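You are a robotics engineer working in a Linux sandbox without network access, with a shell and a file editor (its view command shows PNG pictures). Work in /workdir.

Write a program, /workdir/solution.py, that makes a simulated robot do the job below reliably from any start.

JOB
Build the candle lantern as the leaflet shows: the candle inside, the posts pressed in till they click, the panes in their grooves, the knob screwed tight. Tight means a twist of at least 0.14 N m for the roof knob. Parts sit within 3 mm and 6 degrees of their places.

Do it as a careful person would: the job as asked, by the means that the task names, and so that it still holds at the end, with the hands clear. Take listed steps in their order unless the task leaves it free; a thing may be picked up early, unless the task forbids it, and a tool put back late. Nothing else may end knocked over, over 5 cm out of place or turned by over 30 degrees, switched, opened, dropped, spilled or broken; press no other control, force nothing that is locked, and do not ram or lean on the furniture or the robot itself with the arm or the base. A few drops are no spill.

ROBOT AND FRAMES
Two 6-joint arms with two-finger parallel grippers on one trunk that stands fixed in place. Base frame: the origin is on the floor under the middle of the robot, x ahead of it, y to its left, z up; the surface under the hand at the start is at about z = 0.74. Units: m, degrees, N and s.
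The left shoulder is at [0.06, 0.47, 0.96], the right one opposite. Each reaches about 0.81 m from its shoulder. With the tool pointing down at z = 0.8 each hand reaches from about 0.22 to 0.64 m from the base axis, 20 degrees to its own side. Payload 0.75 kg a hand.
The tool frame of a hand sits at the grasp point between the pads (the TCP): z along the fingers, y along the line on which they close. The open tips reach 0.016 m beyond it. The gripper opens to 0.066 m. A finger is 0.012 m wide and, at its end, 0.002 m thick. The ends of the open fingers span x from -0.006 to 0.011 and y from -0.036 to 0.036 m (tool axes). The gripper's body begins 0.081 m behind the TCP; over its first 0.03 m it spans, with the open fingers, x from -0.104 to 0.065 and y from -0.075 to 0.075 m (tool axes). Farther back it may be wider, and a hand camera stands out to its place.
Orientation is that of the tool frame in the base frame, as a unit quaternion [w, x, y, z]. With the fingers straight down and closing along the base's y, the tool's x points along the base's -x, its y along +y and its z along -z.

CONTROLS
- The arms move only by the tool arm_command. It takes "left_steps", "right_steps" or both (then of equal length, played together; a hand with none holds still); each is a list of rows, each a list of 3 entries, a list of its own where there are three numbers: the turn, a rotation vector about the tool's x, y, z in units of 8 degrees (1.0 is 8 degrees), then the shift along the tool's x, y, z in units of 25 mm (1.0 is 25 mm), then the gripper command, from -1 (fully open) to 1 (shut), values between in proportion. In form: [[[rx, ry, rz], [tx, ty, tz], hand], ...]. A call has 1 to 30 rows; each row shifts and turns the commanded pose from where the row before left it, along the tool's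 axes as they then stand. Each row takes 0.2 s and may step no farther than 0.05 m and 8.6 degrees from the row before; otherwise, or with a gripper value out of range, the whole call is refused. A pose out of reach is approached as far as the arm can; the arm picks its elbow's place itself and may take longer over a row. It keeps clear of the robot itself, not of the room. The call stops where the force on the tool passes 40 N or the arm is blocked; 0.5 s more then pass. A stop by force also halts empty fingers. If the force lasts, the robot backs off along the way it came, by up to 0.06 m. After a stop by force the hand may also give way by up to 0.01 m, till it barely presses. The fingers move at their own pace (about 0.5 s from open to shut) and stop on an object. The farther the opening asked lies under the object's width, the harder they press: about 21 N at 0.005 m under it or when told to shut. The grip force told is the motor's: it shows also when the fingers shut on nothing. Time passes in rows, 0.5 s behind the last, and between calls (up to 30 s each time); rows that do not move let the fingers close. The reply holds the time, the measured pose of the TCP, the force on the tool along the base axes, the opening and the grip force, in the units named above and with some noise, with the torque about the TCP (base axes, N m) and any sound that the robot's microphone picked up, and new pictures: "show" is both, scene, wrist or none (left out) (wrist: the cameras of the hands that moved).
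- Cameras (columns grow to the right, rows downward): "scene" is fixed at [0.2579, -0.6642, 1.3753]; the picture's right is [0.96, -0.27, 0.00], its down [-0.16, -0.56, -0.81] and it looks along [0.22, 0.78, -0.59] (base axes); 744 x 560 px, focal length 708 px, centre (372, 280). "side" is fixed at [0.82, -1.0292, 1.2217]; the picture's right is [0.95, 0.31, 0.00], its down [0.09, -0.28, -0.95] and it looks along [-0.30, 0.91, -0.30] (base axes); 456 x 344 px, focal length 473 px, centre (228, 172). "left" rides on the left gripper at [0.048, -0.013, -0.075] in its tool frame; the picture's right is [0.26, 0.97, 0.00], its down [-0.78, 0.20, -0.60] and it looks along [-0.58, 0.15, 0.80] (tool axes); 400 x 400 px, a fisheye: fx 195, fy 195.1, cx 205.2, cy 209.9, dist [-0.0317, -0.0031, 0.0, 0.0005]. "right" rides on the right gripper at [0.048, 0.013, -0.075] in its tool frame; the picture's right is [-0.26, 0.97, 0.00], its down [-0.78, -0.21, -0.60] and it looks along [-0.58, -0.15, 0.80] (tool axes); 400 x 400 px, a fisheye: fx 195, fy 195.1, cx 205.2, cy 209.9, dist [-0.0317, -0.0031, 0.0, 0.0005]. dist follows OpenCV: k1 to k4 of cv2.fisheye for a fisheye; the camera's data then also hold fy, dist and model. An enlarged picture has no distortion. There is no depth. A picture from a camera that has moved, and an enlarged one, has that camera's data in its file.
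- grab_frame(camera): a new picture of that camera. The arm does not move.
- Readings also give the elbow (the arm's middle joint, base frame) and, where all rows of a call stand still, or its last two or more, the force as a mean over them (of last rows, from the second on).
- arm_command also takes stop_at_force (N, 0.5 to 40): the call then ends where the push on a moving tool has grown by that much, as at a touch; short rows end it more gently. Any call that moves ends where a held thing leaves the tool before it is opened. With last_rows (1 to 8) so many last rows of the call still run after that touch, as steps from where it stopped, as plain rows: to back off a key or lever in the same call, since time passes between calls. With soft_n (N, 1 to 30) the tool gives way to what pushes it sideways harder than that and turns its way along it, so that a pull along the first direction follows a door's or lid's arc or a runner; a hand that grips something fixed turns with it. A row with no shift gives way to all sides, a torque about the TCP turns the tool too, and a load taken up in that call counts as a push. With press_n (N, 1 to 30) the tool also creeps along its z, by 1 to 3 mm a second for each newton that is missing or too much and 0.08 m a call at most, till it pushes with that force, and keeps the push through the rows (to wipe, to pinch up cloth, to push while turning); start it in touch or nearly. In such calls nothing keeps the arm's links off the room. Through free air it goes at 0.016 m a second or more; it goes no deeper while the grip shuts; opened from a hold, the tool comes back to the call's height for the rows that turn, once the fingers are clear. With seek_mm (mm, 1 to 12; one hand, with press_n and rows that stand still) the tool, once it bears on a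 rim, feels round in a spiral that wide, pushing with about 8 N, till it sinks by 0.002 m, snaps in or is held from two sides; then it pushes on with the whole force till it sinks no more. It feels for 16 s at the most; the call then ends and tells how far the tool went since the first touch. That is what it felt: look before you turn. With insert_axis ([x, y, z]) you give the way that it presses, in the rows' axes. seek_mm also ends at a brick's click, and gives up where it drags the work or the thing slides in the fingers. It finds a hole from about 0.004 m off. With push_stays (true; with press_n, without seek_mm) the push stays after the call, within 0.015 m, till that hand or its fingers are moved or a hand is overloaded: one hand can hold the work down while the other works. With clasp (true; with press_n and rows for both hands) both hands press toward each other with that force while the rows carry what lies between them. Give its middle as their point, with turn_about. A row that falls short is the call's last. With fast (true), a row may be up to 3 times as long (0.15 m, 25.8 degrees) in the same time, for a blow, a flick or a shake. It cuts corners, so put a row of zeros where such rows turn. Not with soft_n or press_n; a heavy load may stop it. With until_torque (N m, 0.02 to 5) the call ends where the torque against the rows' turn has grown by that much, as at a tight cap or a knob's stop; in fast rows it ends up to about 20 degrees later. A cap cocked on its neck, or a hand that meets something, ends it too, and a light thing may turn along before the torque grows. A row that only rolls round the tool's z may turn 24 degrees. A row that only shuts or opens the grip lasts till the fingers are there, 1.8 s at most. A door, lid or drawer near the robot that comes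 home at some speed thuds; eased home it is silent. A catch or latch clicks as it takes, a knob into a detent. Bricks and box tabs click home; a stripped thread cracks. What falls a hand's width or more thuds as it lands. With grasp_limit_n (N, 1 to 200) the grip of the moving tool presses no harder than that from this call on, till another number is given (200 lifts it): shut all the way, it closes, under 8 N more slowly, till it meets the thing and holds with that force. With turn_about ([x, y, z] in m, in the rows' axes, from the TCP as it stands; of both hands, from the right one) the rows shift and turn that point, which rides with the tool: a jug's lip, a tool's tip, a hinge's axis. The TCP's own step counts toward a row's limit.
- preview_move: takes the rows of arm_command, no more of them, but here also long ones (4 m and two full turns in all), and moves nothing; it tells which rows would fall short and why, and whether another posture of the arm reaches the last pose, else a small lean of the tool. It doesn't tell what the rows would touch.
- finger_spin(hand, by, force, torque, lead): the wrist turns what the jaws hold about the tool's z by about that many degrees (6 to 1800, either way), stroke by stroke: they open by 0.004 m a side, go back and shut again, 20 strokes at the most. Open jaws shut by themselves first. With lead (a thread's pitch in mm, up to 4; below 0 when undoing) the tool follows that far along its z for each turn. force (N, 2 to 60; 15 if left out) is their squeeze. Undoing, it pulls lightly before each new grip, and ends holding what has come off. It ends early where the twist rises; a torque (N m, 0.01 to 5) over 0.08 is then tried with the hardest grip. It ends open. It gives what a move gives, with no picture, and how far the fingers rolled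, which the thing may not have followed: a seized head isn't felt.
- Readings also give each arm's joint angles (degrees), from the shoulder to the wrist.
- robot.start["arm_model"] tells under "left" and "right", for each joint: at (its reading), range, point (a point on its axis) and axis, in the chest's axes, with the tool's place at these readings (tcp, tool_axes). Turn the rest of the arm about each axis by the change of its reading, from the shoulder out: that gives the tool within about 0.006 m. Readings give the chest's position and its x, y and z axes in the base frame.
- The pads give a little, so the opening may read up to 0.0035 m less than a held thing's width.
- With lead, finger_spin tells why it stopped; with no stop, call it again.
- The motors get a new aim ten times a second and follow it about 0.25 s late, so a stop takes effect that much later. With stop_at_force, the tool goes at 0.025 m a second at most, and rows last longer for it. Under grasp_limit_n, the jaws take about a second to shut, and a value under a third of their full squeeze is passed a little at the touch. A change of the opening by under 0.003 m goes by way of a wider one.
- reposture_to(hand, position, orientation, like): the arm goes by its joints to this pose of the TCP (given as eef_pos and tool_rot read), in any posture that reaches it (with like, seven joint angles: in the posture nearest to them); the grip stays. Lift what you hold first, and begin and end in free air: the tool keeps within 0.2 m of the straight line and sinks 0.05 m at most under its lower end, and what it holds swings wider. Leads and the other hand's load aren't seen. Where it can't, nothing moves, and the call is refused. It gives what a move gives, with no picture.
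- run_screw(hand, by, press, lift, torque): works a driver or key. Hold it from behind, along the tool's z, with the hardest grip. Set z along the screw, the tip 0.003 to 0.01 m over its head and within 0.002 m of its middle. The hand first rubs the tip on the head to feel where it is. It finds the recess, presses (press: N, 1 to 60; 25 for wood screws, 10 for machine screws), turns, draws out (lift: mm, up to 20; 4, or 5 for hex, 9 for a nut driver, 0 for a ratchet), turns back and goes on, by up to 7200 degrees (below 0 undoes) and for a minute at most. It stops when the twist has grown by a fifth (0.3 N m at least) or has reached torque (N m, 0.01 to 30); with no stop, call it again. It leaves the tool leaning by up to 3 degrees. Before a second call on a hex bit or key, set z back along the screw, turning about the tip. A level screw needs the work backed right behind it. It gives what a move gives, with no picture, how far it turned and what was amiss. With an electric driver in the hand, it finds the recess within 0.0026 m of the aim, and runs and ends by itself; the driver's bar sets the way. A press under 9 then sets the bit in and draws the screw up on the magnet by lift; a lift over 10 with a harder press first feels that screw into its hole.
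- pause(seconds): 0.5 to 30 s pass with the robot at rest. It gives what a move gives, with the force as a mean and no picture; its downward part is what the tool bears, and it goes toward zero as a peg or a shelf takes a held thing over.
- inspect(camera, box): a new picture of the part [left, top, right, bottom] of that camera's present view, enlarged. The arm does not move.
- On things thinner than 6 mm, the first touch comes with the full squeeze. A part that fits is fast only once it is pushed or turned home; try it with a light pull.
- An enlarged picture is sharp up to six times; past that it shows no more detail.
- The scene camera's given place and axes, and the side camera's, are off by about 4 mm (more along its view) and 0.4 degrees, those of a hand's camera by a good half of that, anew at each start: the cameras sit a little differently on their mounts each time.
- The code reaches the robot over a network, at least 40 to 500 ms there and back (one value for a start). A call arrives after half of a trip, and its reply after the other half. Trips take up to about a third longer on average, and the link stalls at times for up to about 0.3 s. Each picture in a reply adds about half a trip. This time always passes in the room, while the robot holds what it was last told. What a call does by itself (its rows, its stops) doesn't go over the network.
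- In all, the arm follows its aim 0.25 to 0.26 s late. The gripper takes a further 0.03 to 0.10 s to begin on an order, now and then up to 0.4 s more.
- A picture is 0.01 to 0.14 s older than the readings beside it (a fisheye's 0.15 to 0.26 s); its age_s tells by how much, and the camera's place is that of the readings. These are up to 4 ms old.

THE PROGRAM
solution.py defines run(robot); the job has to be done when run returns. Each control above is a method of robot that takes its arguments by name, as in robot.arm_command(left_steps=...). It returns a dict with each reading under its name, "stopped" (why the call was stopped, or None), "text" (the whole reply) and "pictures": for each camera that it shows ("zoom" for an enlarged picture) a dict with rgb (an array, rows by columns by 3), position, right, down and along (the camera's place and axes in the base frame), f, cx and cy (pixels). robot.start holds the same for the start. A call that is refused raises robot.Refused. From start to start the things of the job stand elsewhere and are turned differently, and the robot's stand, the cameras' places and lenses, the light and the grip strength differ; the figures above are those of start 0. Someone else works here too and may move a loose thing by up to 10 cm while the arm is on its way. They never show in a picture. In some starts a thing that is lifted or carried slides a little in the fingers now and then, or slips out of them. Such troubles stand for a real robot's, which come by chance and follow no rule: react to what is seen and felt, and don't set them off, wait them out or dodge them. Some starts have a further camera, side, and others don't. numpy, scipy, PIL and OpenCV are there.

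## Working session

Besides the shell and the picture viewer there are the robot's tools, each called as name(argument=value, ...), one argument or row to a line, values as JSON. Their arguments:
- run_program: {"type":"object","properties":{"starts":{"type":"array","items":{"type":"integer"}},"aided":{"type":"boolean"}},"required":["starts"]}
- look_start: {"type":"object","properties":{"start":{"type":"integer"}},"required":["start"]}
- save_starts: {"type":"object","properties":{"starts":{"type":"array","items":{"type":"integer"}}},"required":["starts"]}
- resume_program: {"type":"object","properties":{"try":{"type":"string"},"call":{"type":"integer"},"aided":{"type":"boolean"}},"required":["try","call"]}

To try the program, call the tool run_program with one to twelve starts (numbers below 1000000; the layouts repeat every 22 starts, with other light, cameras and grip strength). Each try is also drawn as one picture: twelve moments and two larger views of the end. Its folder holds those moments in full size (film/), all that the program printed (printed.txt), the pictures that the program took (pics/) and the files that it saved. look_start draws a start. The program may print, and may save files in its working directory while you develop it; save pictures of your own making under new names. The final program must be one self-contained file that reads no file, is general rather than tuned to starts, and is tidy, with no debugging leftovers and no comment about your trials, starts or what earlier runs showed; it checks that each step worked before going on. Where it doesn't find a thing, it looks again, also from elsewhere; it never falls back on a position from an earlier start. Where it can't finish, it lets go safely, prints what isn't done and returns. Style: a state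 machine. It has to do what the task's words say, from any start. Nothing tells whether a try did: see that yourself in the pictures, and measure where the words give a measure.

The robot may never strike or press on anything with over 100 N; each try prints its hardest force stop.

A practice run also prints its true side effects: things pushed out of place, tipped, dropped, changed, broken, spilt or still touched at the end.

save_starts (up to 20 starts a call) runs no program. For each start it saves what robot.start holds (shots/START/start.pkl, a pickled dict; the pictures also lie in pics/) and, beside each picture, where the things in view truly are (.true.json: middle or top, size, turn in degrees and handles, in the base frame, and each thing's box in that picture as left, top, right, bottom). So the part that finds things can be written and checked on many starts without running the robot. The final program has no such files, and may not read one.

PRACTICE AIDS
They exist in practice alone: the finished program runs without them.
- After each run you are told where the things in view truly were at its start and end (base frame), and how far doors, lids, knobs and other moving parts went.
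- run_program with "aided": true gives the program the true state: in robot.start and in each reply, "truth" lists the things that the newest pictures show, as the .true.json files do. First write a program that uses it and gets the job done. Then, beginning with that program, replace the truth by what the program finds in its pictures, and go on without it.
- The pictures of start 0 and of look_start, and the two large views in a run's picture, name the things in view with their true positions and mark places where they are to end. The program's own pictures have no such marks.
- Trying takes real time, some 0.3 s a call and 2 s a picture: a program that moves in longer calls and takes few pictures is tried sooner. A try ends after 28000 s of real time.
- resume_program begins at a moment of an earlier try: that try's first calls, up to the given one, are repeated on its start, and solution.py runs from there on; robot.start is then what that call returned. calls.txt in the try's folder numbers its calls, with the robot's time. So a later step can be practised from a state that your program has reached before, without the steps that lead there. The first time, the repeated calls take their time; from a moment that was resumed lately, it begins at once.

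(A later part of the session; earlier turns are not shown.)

```bash
cd /workdir && ls && wc -l src/*.py dev/*.py && cat build.py && cat src/10_geometry.py src/20_shapes.py
```

```text
build.py
dev
montage.py
pics
runs
shots
solution.py
src
start0
tmp
  110 src/10_geometry.py
  268 src/20_shapes.py
  224 src/30_vision.py
  249 src/40_arm.py
  146 src/50_world.py
  135 src/60_plan.py
   96 src/70_work.py
   11 dev/a10.py
    9 dev/a11.py
   12 dev/a5.py
    6 dev/a7.py
   11 dev/a8.py
   10 dev/a9.py
   15 dev/c1.py
   51 dev/dv.py
   19 dev/e1.py
   20 dev/e2.py
   25 dev/e3.py
   18 dev/e4.py
   23 dev/e5.py
   12 dev/e6.py
   25 dev/e7.py
   26 dev/e8.py
   16 dev/e9.py
   48 dev/exlib.py
   10 dev/h1.py
    8 dev/h2.py
   70 dev/harness.py
    8 dev/m1.py
   90 dev/m2.py
   19 dev/m3.py
   22 dev/m4.py
   20 dev/m5.py
   22 dev/map.py
    9 dev/meas.py
    9 dev/plot.py
   11 dev/t.py
   22 dev/x1.py
   34 dev/x2.py
   15 dev/x3.py
 1954 total
"""build.py [experiment.py [run_dir call]] : writes solution.py"""
import glob,sys,base64
s=''.join(open(f).read() for f in sorted(glob.glob('/workdir/src/*.py')))
if len(sys.argv)>1:
    s+=open('/workdir/dev/harness.py').read()
    if len(sys.argv)>2:
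        s+="import base64\nSTATE=base64.b64decode(%r)\nCALL=%s\n"%(base64.b64encode(open(f'/workdir/runs/{sys.argv[2]}/state_{sys.argv[3]}.pkl','rb').read()),sys.argv[3])
    else: s+="STATE=None\nCALL=0\n"
    s+=open(sys.argv[1]).read()
compile(s,'solution.py','exec')
open('/workdir/solution.py','w').write(s)
import math

import cv2
import numpy as np
from scipy.spatial import ConvexHull, cKDTree
from scipy.spatial.transform import Rotation

MM = 0.001
DEG = math.pi / 180
UP = np.array([0.0, 0.0, 1.0])
TABLE = 0.74


# ---------------------------------------------------------------- geometry

def norm(v):
    return float(np.linalg.norm(v))


def unit(v):
    return np.asarray(v, float) / max(norm(v), 1e-12)


def wrap(angle, period=2 * math.pi):
    return (angle + period / 2) % period - period / 2


def turn(vector):
    return cv2.Rodrigues(np.array(vector, float))[0]


def turn_vector(R):
    skew = np.array([R[2, 1] - R[1, 2], R[0, 2] - R[2, 0], R[1, 0] - R[0, 1]]) / 2
    cosine = (np.trace(R) - 1) / 2
    if cosine < -0.9:
        return Rotation.from_matrix(R).as_rotvec()
    return unit(skew) * math.atan2(norm(skew), cosine)


def rot_x(a):
    c, s = math.cos(a), math.sin(a)
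    return np.array([[1.0, 0, 0], [0, c, -s], [0, s, c]])


def rot_y(a):
    c, s = math.cos(a), math.sin(a)
    return np.array([[c, 0, s], [0, 1.0, 0], [-s, 0, c]])


def rot_z(a):
    c, s = math.cos(a), math.sin(a)
    return np.array([[c, -s, 0], [s, c, 0], [0, 0, 1.0]])


def pose(p=(0, 0, 0), R=None):
    T = np.eye(4)
    T[:3, 3] = p
    if R is not None:
        T[:3, :3] = R
    return T


def upright(x, y, z, yaw=0.0):
    return pose((x, y, z), rot_z(yaw))


def inv(T):
    return pose(-T[:3, :3].T @ T[:3, 3], T[:3, :3].T)


def apply(T, points):
    return np.asarray(points) @ T[:3, :3].T + T[:3, 3]


def shifted(T, shift):
    return pose(T[:3, 3] + shift, T[:3, :3])


def lifted(T, height):
    return shifted(T, UP * height)


def nudged(T, step):
    """T shifted by step[:3] and turned by step[3:], both along its own axes."""
    return T @ pose(step[:3], turn(step[3:]))


def gap(A, B):
    """The step that nudges A into B."""
    D = inv(A) @ B
    return np.r_[D[:3, 3], turn_vector(D[:3, :3])]


def adjoint(T):
    """Carries a small step along T's own axes over to the frame in which T is given."""
    A = np.kron(np.eye(2), T[:3, :3])
    A[:3, 3:] = np.cross(T[:3, 3], T[:3, :3].T).T
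    return A


def yaw_of(T):
    return math.atan2(T[1, 0] - T[0, 1], T[0, 0] + T[1, 1])


def lean_of(T):
    return math.acos(min(1.0, max(-1.0, T[2, 2])))


def apart(A, B):
    return norm(A[:2, 3] - B[:2, 3])


# ---------------------------------------------------------------- the parts' shapes

class Shape:
    """Edges, round flanks and convex solids of a part. Given in mm, kept in m; z is up from its seat."""

    def __init__(self, spacing=3.0, clear=False):
        self.spacing, self.clear = spacing, clear
        self.corners = np.zeros((0, 3))
        self.points = np.zeros((0, 3))
        self.tangents = np.zeros((0, 3))
        self.weights = np.zeros(0)
        self.ids = np.zeros(0, int)
        self.flanks = []
        self.solids = []

    def _edge(self, points, tangents, weight):
        self.ids = np.r_[self.ids, np.full(len(points), len(self.ids))]
        self.points = np.vstack([self.points, points * MM])
        self.tangents = np.vstack([self.tangents, tangents])
        self.weights = np.r_[self.weights, np.full(len(points), weight)]

    def line(self, a, b, weight=1.0, trim=1.0, spacing=None):
        a, b = np.array(a, float), np.array(b, float)
        length = norm(b - a)
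        count = max(2, round((length - 2 * trim) / (spacing or self.spacing)) + 1)
        along = np.linspace(trim, length - trim, count)[:, None]
        self._edge(a + unit(b - a) * along, np.tile(unit(b - a), (count, 1)), weight)

    def rectangle(self, hx, hy, z, at=(0, 0), **how):
        corners = [(at[0] + sx * hx, at[1] + sy * hy, z) for sx, sy in CORNERS]
        for k in range(4):
            self.line(corners[k - 1], corners[k], **how)

    def circle(self, radius, z, at=(0, 0), weight=1.0):
        count = max(12, round(2 * math.pi * radius / self.spacing))
        a = np.arange(count) * 2 * math.pi / count
        self._edge(np.c_[at[0] + radius * np.cos(a), at[1] + radius * np.sin(a), np.full(count, z)],
                   np.c_[-np.sin(a), np.cos(a), np.zeros(count)], weight)

    def flank(self, radius, low, high, at=(0, 0), weight=1.0):
        heights = np.linspace(low, high, max(3, round((high - low) / self.spacing) + 1))
        self.flanks.append((np.array(at) * MM, radius * MM, heights * MM, weight))

    def hull(self, corners):
        corners = np.array(corners, float) * MM
        self.solids.append(np.unique(ConvexHull(corners).equations.round(7), axis=0))
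        self.corners = np.vstack([self.corners, corners])
        self.middle = (self.corners.min(0) + self.corners.max(0)) / 2
        self.radius = np.linalg.norm(self.corners - self.middle, axis=1).max()

    def block(self, hx, hy, low, high, at=(0, 0)):
        self.hull([(at[0] + sx * hx, at[1] + sy * hy, z) for sx, sy in CORNERS for z in (low, high)])

    def drum(self, radius, low, high):
        self.hull([(radius * math.cos(a), radius * math.sin(a), z)
                   for a in np.arange(12) * math.pi / 6 for z in (low, high)])

    def samples(self, eye):
        """Edge points with tangents, weights and edge numbers; round flanks as seen from eye."""
        parts = [(self.points, self.tangents, self.weights, self.ids)]
        for k, (at, radius, heights, weight) in enumerate(self.flanks):
            d = eye[:2] - at
            if norm(d) > 1.05 * radius:
                for side in (-1, 1):
                    a = math.atan2(d[1], d[0]) + side * math.acos(radius / norm(d))
                    xy = at + radius * np.array([math.cos(a), math.sin(a)])
                    n = len(heights)
                    parts.append((np.c_[np.tile(xy, (n, 1)), heights], np.tile(UP, (n, 1)),
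                                  np.full(n, weight), np.full(n, -4 * k - side - 2)))
        return [np.concatenate(column) for column in zip(*parts)]

    def hides(self, points, eye):
        """Which points lie behind one of the solids, seen from eye."""
        hidden = np.zeros(len(points), bool)
        rays = eye - points
        share = np.clip(((self.middle - points) * rays).sum(1) / (rays * rays).sum(1), 0, 1)
        if not (np.linalg.norm(points + share[:, None] * rays - self.middle, axis=1) < self.radius).any():
            return hidden
        for planes in self.solids:
            depth = points @ planes[:, :3].T + planes[:, 3] + 0.15 * MM
            rate = rays @ planes[:, :3].T
            rate[np.abs(rate) < 1e-12] = 1e-12
            t = -depth / rate
            enter = np.where(rate < 0, t, 0).max(axis=1)
            leave = np.where(rate > 0, t, 1).min(axis=1)
            hidden |= np.maximum(enter, 0) < np.minimum(leave, 1)
        return hidden

    def distance(self, points):
        """How near the nearest of the points comes to the solids, at the least."""
        if not len(points):
            return 1.0
        return min((points @ planes[:, :3].T + planes[:, 3]).max(axis=1).min() for planes in self.solids)


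CORNERS = ((1, 1), (-1, 1), (-1, -1), (1, -1))
POST_SPAN = 44.0
BASE_TOP = 24.0
RECESS_DEPTH = 4.0
SOCKET_FLOOR = 2.0
POST_TOP = 102.0
TENON = 12.0
FRAME_TOP = 12.0
SPIGOT = 8.0
CHIMNEY_TOP = 55.0
STUD_TOP = 64.0
KNOB_TOP = 23.0
RACK_SPAN = 30.0
RACK_TOP = 20.0
SLOTS = (-60.0, -20.0, 20.0, 60.0)
SLOT_FLOOR = 6.0


def base_shape():
    s = Shape(4.0)
    s.rectangle(66, 66, BASE_TOP, trim=7)
    s.rectangle(66, 66, 0, trim=7, weight=0.4)
    s.circle(23.7, BASE_TOP)
    for sx, sy in CORNERS:
        s.rectangle(5.3, 5.3, BASE_TOP, (sx * POST_SPAN, sy * POST_SPAN), trim=2, spacing=2)
    s.block(66, 62, 0, BASE_TOP)
    s.block(62, 66, 0, BASE_TOP)
    return s


def socket_shape():
    s = Shape(2.5)
    s.circle(23, 16)
    s.circle(21.4, 16, weight=0.5)
    s.circle(23, 0.3, weight=0.7)
    s.flank(23, 2, 14)
    s.drum(23.3, 0, 15.6)
    return s


def candle_shape():
    s = Shape(2.5)
    s.circle(18, 62, weight=0.7)
    s.circle(19.5, 60.6, weight=0.5)
    s.circle(19.5, 1, weight=0.7)
    s.flank(19.5, 4, 58)
    s.drum(19.7, 0, 60.6)
    return s


def post_shape():
    s = Shape(4.0)
    for sx, sy in CORNERS:
        s.line((9 * sx, 9 * sy, 0), (9 * sx, 9 * sy, POST_TOP), trim=3)
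        s.block(3.4, 3.4, 0, POST_TOP, (5.6 * sx, 5.6 * sy))
        for a, b in ((9, 2.2), (2.2, 9)):
            s.line((a * sx, b * sy, 0), (a * sx, b * sy, POST_TOP - 8), trim=3)
        for z, inner in ((0, 2.2), (POST_TOP, 3.4)):
            s.line((9 * sx, inner * sy, z), (9 * sx, 9 * sy, z), spacing=1.5)
            s.line((inner * sx, 9 * sy, z), (9 * sx, 9 * sy, z), spacing=1.5)
    s.block(5, 5, 0, POST_TOP)
    s.flank(3, POST_TOP + 1.5, POST_TOP + 6.5)
    return s


def pane_shape():
    """The pane stands along x; y is through the glass."""
    s = Shape(4.0, clear=True)
    for sy in (-1.5, 1.5):
        corners = [(38.5, sy, 0), (38.5, sy, 100), (-38.5, sy, 100), (-38.5, sy, 0)]
        for k in range(4):
            s.line(corners[k - 1], corners[k], trim=3)
    s.block(38.5, 1.5, 0, 100)
    return s


def frame_shape():
    s = Shape(3.5)
    for z, weight in ((FRAME_TOP, 1.0), (0, 0.5)):
        s.rectangle(55, 55, z, trim=6, weight=weight)
        s.rectangle(33, 33, z, trim=2, weight=weight)
    for sx, sy in CORNERS:
        s.circle(3.7, FRAME_TOP, (sx * POST_SPAN, sy * POST_SPAN))
    for side in (-44, 44):
        s.block(11, 52, 0, FRAME_TOP, (side, 0))
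        s.block(52, 11, 0, FRAME_TOP, (0, side))
    return s


def roof_shape():
    s = Shape(3.5)
    eaves, ridge = SPIGOT + 2.5, 33.5
    s.rectangle(58, 58, eaves, trim=3)
    s.rectangle(58, 58, SPIGOT, trim=3, weight=0.5)
    s.rectangle(19.7, 19.7, ridge, trim=3, weight=0.4)
    for sx, sy in CORNERS:
        s.line((58 * sx, 58 * sy, eaves), (19.7 * sx, 19.7 * sy, ridge), trim=4, weight=0.6)
    s.circle(16.2, CHIMNEY_TOP - 0.4, weight=0.4)
    s.flank(17, ridge + 2, CHIMNEY_TOP - 3, weight=0.6)
    s.flank(3, CHIMNEY_TOP + 1.5, STUD_TOP - 2)
    s.circle(2.4, STUD_TOP - 0.3, weight=0.4)
    s.hull([(h * sx, h * sy, z) for sx, sy in CORNERS for h, z in ((58, SPIGOT), (58, eaves), (19.7, ridge))])
    s.drum(17, ridge, CHIMNEY_TOP - 1)
    return s


def knob_shape():
    s = Shape(2.0)
    s.circle(13.3, 19.3)
    s.circle(11, 21.9, weight=0.5)
    s.circle(13.3, 9.7)
    s.circle(9, 0.3, weight=0.4)
    s.flank(13.3, 11, 18)
    s.drum(13.5, 9.7, 19.3)
    s.drum(11.2, 18, 21.9)
    s.drum(9, 0, 10)
    return s


def post_rack_shape():
    s = Shape(4.0)
    s.rectangle(52, 52, RACK_TOP, trim=7)
    s.rectangle(52, 52, 0, trim=7, weight=0.5)
    s.block(52, 48, 0, RACK_TOP)
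    s.block(48, 52, 0, RACK_TOP)
    return s


def pane_rack_shape():
    """The slots run along x."""
    s = Shape(4.0)
    s.rectangle(52, 78, 24, trim=7)
    s.rectangle(52, 78, 0, trim=7, weight=0.5)
    for y in SLOTS:
        for side in (-2, 2):
            s.line((-40, y + side, 24), (40, y + side, 24), trim=3, weight=0.6, spacing=6)
    s.block(52, 74, 0, 24)
    s.block(48, 78, 0, 24)
    return s


def finger_shape(side):
    """One finger in the tool's axes, its pad at y = 0."""
    s = Shape()
    rings = ((17, -7, 10, 3), (-42, -14, 25, 24), (-72, -18, 27, 26))
    s.hull([(x, side * y, z) for z, back, front, thick in rings for x in (back, front) for y in (-0.5, thick)])
    s.hull([(x, side * y, z) for x in (15, 33) for y in (2, 23) for z in (-43, -66)])
    return s


def palm_shape():
    """The fingers' rail, the bracket behind it and the wrist, in the tool's axes."""
    s = Shape()
    s.block(29, 76, -97, -73, (3, 0))
    s.block(42, 26, -140, -96, (-66, 0))
    s.block(36, 36, -230, -97)
    return s


def lens_shape(side):
    s = Shape()
    s.block(13, 13, -95, -69, (54, -13 * side))
    return s


FINGERS = {side: finger_shape(side) for side in (-1, 1)}
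LENSES = {side: lens_shape(side) for side in (-1, 1)}
PALM = palm_shape()
SHAPES = {"base": base_shape(), "socket": socket_shape(), "candle": candle_shape(), "post": post_shape(),
          "pane": pane_shape(), "frame": frame_shape(), "roof": roof_shape(), "knob": knob_shape(),
          "post rack": post_rack_shape(), "pane rack": pane_rack_shape()}
```

```bash
cd /workdir && cat src/30_vision.py src/40_arm.py
```

```text
# ---------------------------------------------------------------- pictures and edge fitting

EDGE_TRUST = 0.5
WIDTHS = np.array([0.6, 0.45, 0.35])


class View:
    """A picture with its lens; T is the camera's pose (x right, y down, z along the view)."""

    def __init__(self, data):
        self.rgb = np.ascontiguousarray(data["rgb"])
        self.height, self.width = self.rgb.shape[:2]
        self.f = np.array([data["f"], data.get("fy", data["f"])])
        self.centre = np.array([data["cx"], data["cy"]]) - 0.5
        self.dist = data.get("dist") if data.get("model") == "fisheye" else None
        axes = np.array([data["right"], data["down"], data["along"]], float).T
        self.T = pose(data["position"], Rotation.from_matrix(axes).as_matrix())
        self.tone = cv2.GaussianBlur(np.sqrt(self.rgb.astype(np.float32) + 12) * 16, (0, 0), 0.7)
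        self.blockers = []
        self.owner = self.q = None
        self._slopes = {}

    def _bent(self, theta):
        k, t2 = self.dist, theta * theta
        return theta * (1 + t2 * (k[0] + t2 * (k[1] + t2 * (k[2] + t2 * k[3]))))

    def pixels(self, local):
        """Pixels of points given in the camera's frame."""
        if self.dist is None:
            return local[..., :2] / np.maximum(local[..., 2:], 1e-4) * self.f + self.centre
        r = np.maximum(np.hypot(local[..., :1], local[..., 1:2]), 1e-9)
        return local[..., :2] / r * self._bent(np.arctan2(r, local[..., 2:])) * self.f + self.centre

    def project(self, points):
        return self.pixels(apply(inv(self.T), points))

    def rays(self, pixels):
        xy = (np.asarray(pixels, float) - self.centre) / self.f
        z = np.ones_like(xy[..., :1])
        if self.dist is not None:
            r = np.maximum(np.linalg.norm(xy, axis=-1, keepdims=True), 1e-9)
            theta = r.copy()
            for _ in range(6):
                theta += r - self._bent(theta)
            xy, z = xy / r * np.sin(theta), np.cos(theta)
        return np.concatenate([xy, z], axis=-1) @ self.T[:3, :3].T

    def on_level(self, pixels, z):
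        rays = self.rays(pixels)
        return self.T[:3, 3] + rays * (z - self.T[2, 3]) / np.minimum(rays[..., 2:], -1e-3)

    def shows(self, pixels, margin=4):
        ok = ((pixels > margin) & (pixels < (self.width - 1 - margin, self.height - 1 - margin))).all(axis=-1)
        if self.dist is not None:
            ok &= np.linalg.norm(pixels - self.centre, axis=-1) < 0.49 * self.width
        return ok

    def box(self, points):
        """A box of the picture's proportions, within the picture, round those points."""
        pixels, size = self.project(points), np.array([self.width, self.height])
        share = np.clip(((pixels.max(0) - pixels.min(0) + 16) / size).max(), 1 / 6, 0.7)
        corner = np.clip((pixels.max(0) + pixels.min(0) - share * size) / 2, 0, (1 - share) * size)
        return [int(a) for a in np.r_[corner, corner + share * size]]

    def slopes(self, blur):
        """The colour gradient's structure tensor (xx, xy, yy) at that blur."""
        if blur not in self._slopes:
            smooth = cv2.GaussianBlur(self.tone, (0, 0), blur)
            gx, gy = (cv2.Sobel(smooth, cv2.CV_32F, *d) * (0.125 * math.hypot(blur, 1)) for d in ((1, 0), (0, 1)))
            self._slopes[blur] = np.dstack([(gx * gx).sum(2), (gx * gy).sum(2), (gy * gy).sum(2)])
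        return self._slopes[blur]


class Outline:
    """The edge points of some bodies that a view shows, in the frame of the group that they form."""

    def __init__(self, view, group, T, others=()):
        eye = view.T[:3, 3]
        placed = [(shape, T @ local) for shape, local in group]
        columns = []
        for k, (shape, local) in enumerate(group):
            points, tangents, weights, ids = shape.samples(apply(inv(T @ local), eye))
            columns.append((apply(local, points), tangents @ local[:3, :3].T, weights, ids + 10000 * k))
        self.view = view
        self.points, self.tangents, self.weights, self.ids = (np.concatenate(c) for c in zip(*columns))
        world = apply(T, self.points)
        keep = view.shows(view.project(world)) & (apply(inv(view.T), world)[:, 2] > 0.01)
        for shape, where in placed + list(others) + view.blockers:
            if shape.clear:
                continue
            back = inv(where)
            keep[keep] = ~shape.hides(apply(back, world[keep]), apply(back, eye))
        self._keep(keep)
        self.lay(T)
        self._keep(self.stretch > 0.2 * view.f[0] / np.linalg.norm(apply(T, self.points) - eye, axis=1))
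        self.lay(T)

    def _keep(self, keep):
        self.points, self.tangents, self.weights, self.ids = (
            a[keep] for a in (self.points, self.tangents, self.weights, self.ids))

    def __len__(self):
        return len(self.points)

    def at(self, T):
        return self.view.project(apply(T, self.points))

    def lay(self, T):
        self.pixels = self.at(T)
        along = self.view.project(apply(T, self.points + self.tangents * 1e-4)) - self.pixels
        self.stretch = np.linalg.norm(along, axis=1) / 1e-4
        self.along = along / np.maximum(self.stretch, 1e-9)[:, None] / 1e-4
        self.normals = self.along[:, ::-1] * (1, -1)

    def crowding(self, limit=2.5):
        """True where another edge runs alongside within so many pixels, so that the two blur together."""
        pairs = cKDTree(self.pixels).query_pairs(10, output_type="ndarray")
        a, b = pairs.T
        close = ((self.ids[a] != self.ids[b]) & (np.abs((self.along[a] * self.along[b]).sum(1)) > 0.95)
                 & (np.abs(((self.pixels[a] - self.pixels[b]) * self.normals[a]).sum(1)) < limit))
        crowded = np.zeros(len(self), bool)
        crowded[a[close]] = crowded[b[close]] = True
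        return crowded

    def scores(self, poses, blur):
        """How well the picture's edges match the outline at each of the poses, from 0 to 1."""
        if len(self) < 5:
            return np.zeros(len(poses))
        every = slice(None, None, 1 + len(self) // 260)
        local = inv(self.view.T) @ np.asarray(poses)
        pixels = self.view.pixels(self.points[every] @ local[:, :3, :3].transpose(0, 2, 1) + local[:, None, :3, 3])
        u = np.clip(np.rint(pixels[..., 0]).astype(int), 0, self.view.width - 1)
        v = np.clip(np.rint(pixels[..., 1]).astype(int), 0, self.view.height - 1)
        s = self.view.slopes(blur)[v, u]
        nx, ny = self.normals[every].T
        across = np.maximum(s[..., 0] * nx * nx + 2 * s[..., 1] * nx * ny + s[..., 2] * ny * ny, 0)
        total = s[..., 0] + s[..., 2] + 1e-6
        size = np.sqrt(across)
        return (size / (size + 6) * (across / total) ** 3) @ self.weights[every] / self.weights[every].sum()

    def find_edges(self, reach, floor=2.0):
        """For each point, the offsets along its normal and the strengths of the clearest edges nearby."""
        steps = np.arange(-reach - 1.5, reach + 1.6, 0.5)
        line = self.pixels[:, None] + steps[:, None] * self.normals[:, None]
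        profile = 0
        for side in (-1.5, 0, 1.5):
            grid = (line + side * self.along[:, None]).astype(np.float32)
            profile = profile + cv2.remap(self.view.tone, grid, None, cv2.INTER_CUBIC,
                                          borderMode=cv2.BORDER_REPLICATE) / 3
        slope = np.linalg.norm(profile[:, 2:] - profile[:, :-2], axis=2)
        before, here, after = slope[:, :-2], slope[:, 1:-1], slope[:, 2:]
        peak = (here >= before) & (here > after) & (here > floor)
        offsets = steps[2:-2] + 0.25 * (after - before) / np.maximum(2 * here - before - after, 1e-6)
        strengths = np.where(peak, here, 0)
        best = np.argsort(-strengths, axis=1)[:, :4]
        return np.take_along_axis(offsets, best, 1), np.take_along_axis(strengths, best, 1)


class Evidence:
    """The picture's edges near an outline, and the step toward them that they ask of the group."""

    def __init__(self, outline, reach):
        self.outline = outline
        self.weights = outline.weights * np.where(outline.crowding(), 0.3, 1.0)
        self.offsets, self.strengths = outline.find_edges(reach)

    def weigh(self, T, width):
        """Gives the information, the pull, and the weight of the points that lie on an edge."""
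        o = self.outline
        camera = inv(o.view.T) @ T
        local = apply(camera, o.points)
        now = o.view.pixels(local)
        across = np.stack([((o.view.pixels(local + axis * 1e-5) - now) * o.normals).sum(1) / 1e-5
                           for axis in camera[:3, :3].T], axis=1)
        J = np.hstack([across, np.cross(o.points, across)])
        misses = self.offsets - ((now - o.pixels) * o.normals).sum(1)[:, None]
        likely = self.strengths / (self.strengths + 8) * np.exp(-0.5 * (misses / width) ** 2)
        share = likely / (likely.sum(1, keepdims=True) + 0.06) * self.weights[:, None] * EDGE_TRUST
        hits = self.weights @ ((np.abs(misses) < 1.0) & (self.strengths > 0)).any(1)
        return J.T @ (J * share.sum(1)[:, None]), J.T @ (share * misses).sum(1), hits


class Fit:
    """A fitted pose, the share of its outline that lies on edges, and the number of outline points in view."""

    def __init__(self, T, support=0.0, count=0, doubt=None):
        self.T, self.support, self.count, self.doubt = T, support, count, doubt


def refine(views, group, T, spread, others=(), prior=None, reaches=(6, 4, 2.5, 2)):
    """Fits a rigid group's pose to the edges. spread: how far it may lie from prior, along its own axes."""
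    prior = T if prior is None else prior
    stiffness = np.diag(1 / np.square(spread))
    fit = Fit(T, doubt=np.array(spread))
    for reach in reaches:
        outlines = [Outline(view, group, T, others) for view in views]
        found = [Evidence(outline, reach) for outline in outlines if len(outline) >= 5]
        if not found:
            break
        for width in WIDTHS * reach:
            information, pull, hits = (sum(column) for column in zip(*(e.weigh(T, width) for e in found)))
            T = nudged(T, np.linalg.solve(information + stiffness, pull + stiffness @ gap(T, prior)))
        fit = Fit(T, hits / sum(e.weights.sum() for e in found), sum(len(e.weights) for e in found),
                  np.sqrt(np.diag(np.linalg.inv(information + stiffness))))
    return fit


def sweep(views, group, T, radius, step, yaws=(0.0,), others=(), blur=1.5):
    """The best match of the outline among level shifts and turns of T, and its score."""
    span = np.arange(-radius, radius + 1e-9, step)
    shifts = np.array([(x, y, 0) for x in span for y in span if math.hypot(x, y) < radius + step / 2])
    best = (-1.0, T)
    for yaw in yaws:
        start = pose(T[:3, 3], rot_z(yaw) @ T[:3, :3])
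        poses = np.repeat(start[None], len(shifts), axis=0)
        poses[:, :3, 3] += shifts
        outlines = [Outline(view, group, start, others) for view in views]
        total = sum(len(o) for o in outlines)
        scores = sum(o.scores(poses, blur) * len(o) for o in outlines) / max(total, 1)
        if scores.max() > best[0]:
            best = (scores.max(), poses[scores.argmax()])
    return best[1], best[0]


# ---------------------------------------------------------------- the arms

UPPER_ARM, FOREARM, WRIST = 0.30594, 0.3, 0.1998
TOOL_AXES = np.array([[0, 0, 1.0], [0, 1, 0], [-1, 0, 0]])
JOINT_LOW = np.array([-150, -150, 16, -110, 14, -172]) * DEG
JOINT_HIGH = np.array([150, 40, 150, 110, 122, 172]) * DEG
STIFFNESS = np.array([4.0, 5.0, 4.5, 2.0, 2.8, 1.0]) / DEG
FULL_OPENING = 0.066


class Trouble(Exception):
    """A step did not go as planned; the state machine looks again and decides anew."""


def forward(q):
    """The tool's pose from the shoulder."""
    upper = rot_z(q[0]) @ rot_y(q[1])
    lower = upper @ rot_y(q[2])
    hand = lower @ rot_x(q[3]) @ rot_y(q[4]) @ rot_x(q[5])
    return pose(UPPER_ARM * upper[:, 0] + FOREARM * lower[:, 0] + WRIST * hand[:, 0], hand @ TOOL_AXES)


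def backward(T):
    """The elbow-up joint angles for a tool pose from the shoulder; the elbow is straight where it is too far."""
    x, y, z = T[:3, 3] - WRIST * T[:3, 2]
    bend = (x * x + y * y + z * z - UPPER_ARM ** 2 - FOREARM ** 2) / (2 * UPPER_ARM * FOREARM)
    elbow = math.acos(min(1.0, max(-1.0, bend)))
    swing = math.atan2(y, x)
    lift = -math.atan2(z, math.hypot(x, y)) - math.atan2(FOREARM * math.sin(elbow), UPPER_ARM + FOREARM * math.cos(elbow))
    M = (rot_z(swing) @ rot_y(lift + elbow)).T @ T[:3, :3] @ TOOL_AXES.T
    return np.array([swing, lift, elbow, math.atan2(M[1, 0], -M[2, 0]), math.acos(min(1.0, max(-1.0, M[0, 0]))),
                     math.atan2(M[0, 1], M[0, 2])])


def pointing(heading, pitch=0.0):
    """The tool's axes with the fingers down, leaning by pitch toward heading and closing across it."""
    return rot_z(heading) @ rot_y(-pitch) @ np.diag([-1.0, 1, -1])


def levers(q):
    """How the tool shifts and turns along its own axes for a turn of each joint."""
    here = forward(q)
    return np.stack([gap(here, forward(q + d)) for d in np.eye(6) * 1e-6], axis=1) / 1e-6


class Friction:
    """Learns where the joints come to rest: at their aim plus sag, short of it by drag in the way they came."""

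    REVERSAL = np.array([0.08, 0.1, 0.15, 0.12, 0.15, 0.12]) * DEG
    DRIFT = np.r_[0.2, 0.4, 0.4, 0.4, 0.4, 0.4, 0.02, 0.08, 0.04, 0.02, 0.02, 0.02] * DEG
    SCATTER = np.r_[[0.5 * MM] * 3, [0.17 * DEG] * 3]

    def __init__(self):
        self.sag = np.array([0, 0.65, 0, 0, 0, 0]) * DEG
        self.drag = np.array([0.14, 0.78, 0.36, 0.2, 0.25, 0.15]) * DEG
        self.doubt = np.diag((2 * self.DRIFT) ** 2)

    def forget(self, share):
        self.doubt += np.diag(self.DRIFT ** 2) * min(share, 1.0)

    def learn(self, q, miss, ways):
        back = np.linalg.inv(levers(q))
        noise = back @ np.diag(self.SCATTER ** 2) @ back.T + np.diag((0.4 * self.REVERSAL) ** 2)
        H = np.hstack([np.eye(6), -np.diag(ways)])
        gain = self.doubt @ H.T @ np.linalg.inv(H @ self.doubt @ H.T + noise)
        step = gain @ miss
        self.sag = self.sag + step[:6]
        self.drag = np.clip(self.drag + step[6:], 0, 1.5 * DEG)
        self.doubt = self.doubt - gain @ H @ self.doubt


class Arm:
    """Moves one arm in true poses. Its flaws are the offsets of its joints, its root and its camera."""

    spread = np.r_[[3 * DEG] * 6, [3 * MM] * 3, [0.2 * DEG] * 3, [2.5 * MM] * 3, [0.3 * DEG] * 3]
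    jitter = np.r_[[0.25 * MM] * 3, [0.07 * DEG] * 3]

    def __init__(self, robot, name):
        self.robot, self.name = robot, name
        self.side = 1 if name == "left" else -1
        self.shoulder = pose((0.06, 0.47 * self.side, 0.96))
        self.flaws = np.zeros(len(self.spread))
        self.held = None
        self.asked = FULL_OPENING
        self._read(robot.start)
        self.mount = inv(self.shoulder @ forward(self.q)) @ View(robot.start["pictures"][name]).T
        self.friction = Friction()
        self.resync()

    def _read(self, reply):
        w, x, y, z = reply[self.name + "_tool_rot"]
        read = pose(reply[self.name + "_eef_pos"], Rotation.from_quat([x, y, z, w]).as_matrix())
        self.q = backward(inv(self.shoulder) @ read)
        self.opening = reply[self.name + "_gripper_width"]
        self.force = np.array(reply[self.name + "_contact_force"])
        self.reply = reply

    def tool_at(self, q, flaws=None):
        flaws = self.flaws if flaws is None else flaws
        return nudged(self.shoulder, flaws[6:12]) @ forward(q + flaws[:6])

    def camera_at(self, q, flaws=None):
        flaws = self.flaws if flaws is None else flaws
        return nudged(self.tool_at(q, flaws) @ self.mount, flaws[12:])

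    @property
    def tool(self):
        return self.tool_at(self.q)

    def joints(self, T):
        return backward(inv(nudged(self.shoulder, self.flaws[6:12])) @ T) - self.flaws[:6]

    def slack(self, T):
        """How far the joint nearest to its limit is from it, in radians; below zero out of reach."""
        q = self.joints(T)
        return float(min((q - JOINT_LOW).min(), (JOINT_HIGH - q).min()))

    def heading_to(self, point):
        return math.atan2(point[1] - self.shoulder[1, 3], point[0] - self.shoulder[0, 3])

    # -- commands

    def call(self, control, **arguments):
        """Runs a control that moves the arm by itself, after which the commanded pose is known only roughly."""
        self._read(getattr(self.robot, control)(**arguments))
        self.resync()
        return self.reply

    def resync(self):
        self.aim = self.shoulder @ forward(self.q - self.friction.sag)
        self.friction.forget(1.0)

    def _row(self, step):
        grip = float(np.clip(1 - 2 * self.asked / FULL_OPENING, -1, 1))
        return [(step[3:] / (8 * DEG)).tolist(), (step[:3] / (25 * MM)).tolist(), grip]

    def _send(self, rows, options):
        size = math.ceil(len(rows) / math.ceil(len(rows) / 30))
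        for first in range(0, len(rows), size):
            self._read(self.robot.arm_command(**{self.name + "_steps": rows[first:first + size]}, **options))
            if self.reply["stopped"]:
                self.aim = self.shoulder @ forward(self.q)
                raise Trouble(f"the {self.name} arm stopped: {self.reply['stopped']}")

    def _aim_at(self, path, options):
        """Aims at the joint angles of the path, one row for each, more where a step is too long."""
        rows = []
        for q in path:
            goal = self.shoulder @ forward(q - self.friction.sag)
            step = gap(self.aim, goal)
            for left in range(max(1, math.ceil(max(norm(step[:3]) / 0.048, norm(step[3:]) / (8.3 * DEG)))), 0, -1):
                step = gap(self.aim, goal) / left
                rows.append(self._row(step))
                self.aim = nudged(self.aim, step)
        self._send(rows, options)

    def follow(self, path, free=True, push=None, relax=True, **options):
        """Follows a path of joint angles, each aimed at beyond its friction.

        In free air the miss at its end teaches the friction. push: a force with which to lean on at the end.
        """
        friction, ways, aims = self.friction, np.zeros(6), []
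        for before, q in zip([self.q] + path, path):
            ways = np.clip(ways + (q - before) / friction.REVERSAL, -1, 1)
            aims.append(q + friction.drag * ways)
        friction.forget(0.004 + np.abs(path[-1] - self.q).max() / (40 * DEG))
        if push is None:
            aims += aims[-1:] * 2 + path[-1:] * relax
        else:
            bend = levers(path[-1])[:3].T @ self.tool_at(path[-1])[:3, :3].T @ push / STIFFNESS
            count = 2 + int(norm(push) / 2)
            aims += [aims[-1] + bend * min(1.0, k / count) for k in range(1, count + 3)]
        self._aim_at(aims, options)
        if free and push is None:
            friction.learn(self.q, self.q - path[-1], ways)

    def relax(self):
        """Stops pushing."""
        self._aim_at([self.q] * 2, {})

    def grip(self, opening, **options):
        self.asked = min(opening, FULL_OPENING)
        self._send([self._row(np.zeros(6))] * 3, options)

    def line(self, start, end, pace):
        """Joint angles along a straight line, so many metres to the row."""
        step = gap(start, end)
        count = max(1, math.ceil(max(norm(step[:3]) / pace, norm(step[3:]) / (4 * pace))))
        return [self.joints(nudged(start, step * k / count)) for k in range(1, count + 1)]

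    def glide(self, T, pace=0.01, **how):
        self.follow(self.line(self.tool, T, pace), **how)

    def settle(self, T, within, height, point=(0, 0, 0), tries=6):
        """Comes to rest at T in free air, with that point of the tool's frame so near to its place."""
        for attempt in range(tries + 1):
            miss = apply(T, point) - apply(self.tool, point)
            if (norm(miss[:2]) < within and abs(miss[2]) < height and norm(gap(self.tool, T)[3:]) < 0.8 * DEG
                    or attempt == tries):
                return miss
            self.glide(T, 0.008)

    # -- pictures

    def hand_solids(self, T, opening):
        fingers = [(FINGERS[side], T @ pose((0, side * opening / 2, 0))) for side in (-1, 1)]
        return fingers + [(PALM, T), (LENSES[self.side], T)]

    def _placed(self, data):
        view = View(data)
        view.owner, view.q = self, backward(inv(self.shoulder) @ view.T @ inv(self.mount))
        view.T = self.camera_at(view.q)
        view.blockers = self.hand_solids(self.tool_at(view.q), self.opening)[:3]
        return view

    def look(self):
        return self._placed(self.robot.grab_frame(camera=self.name)["pictures"][self.name])

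    def zoom(self, view, points):
        """An enlarged picture round those points of the view."""
        return self._placed(self.robot.inspect(camera=self.name, box=view.box(points))["pictures"]["zoom"])


class Watcher:
    """A camera that is fixed in the room. Its flaws are the error of its given pose."""

    spread = np.r_[4 * MM, 4 * MM, 8 * MM, [0.4 * DEG] * 3]
    jitter = np.r_[[0.05 * MM] * 3, [0.005 * DEG] * 3]

    def __init__(self, robot, name):
        self.robot, self.name = robot, name
        self.flaws = np.zeros(6)

    def camera_at(self, given, flaws=None):
        return nudged(given, self.flaws if flaws is None else flaws)

    def _placed(self, data):
        view = View(data)
        view.owner, view.q = self, view.T
        view.T = self.camera_at(view.q)
        return view

    def look(self):
        return self._placed(self.robot.grab_frame(camera=self.name)["pictures"][self.name])

    def zoom(self, view, points):
        return self._placed(self.robot.inspect(camera=self.name, box=view.box(points))["pictures"]["zoom"])
```

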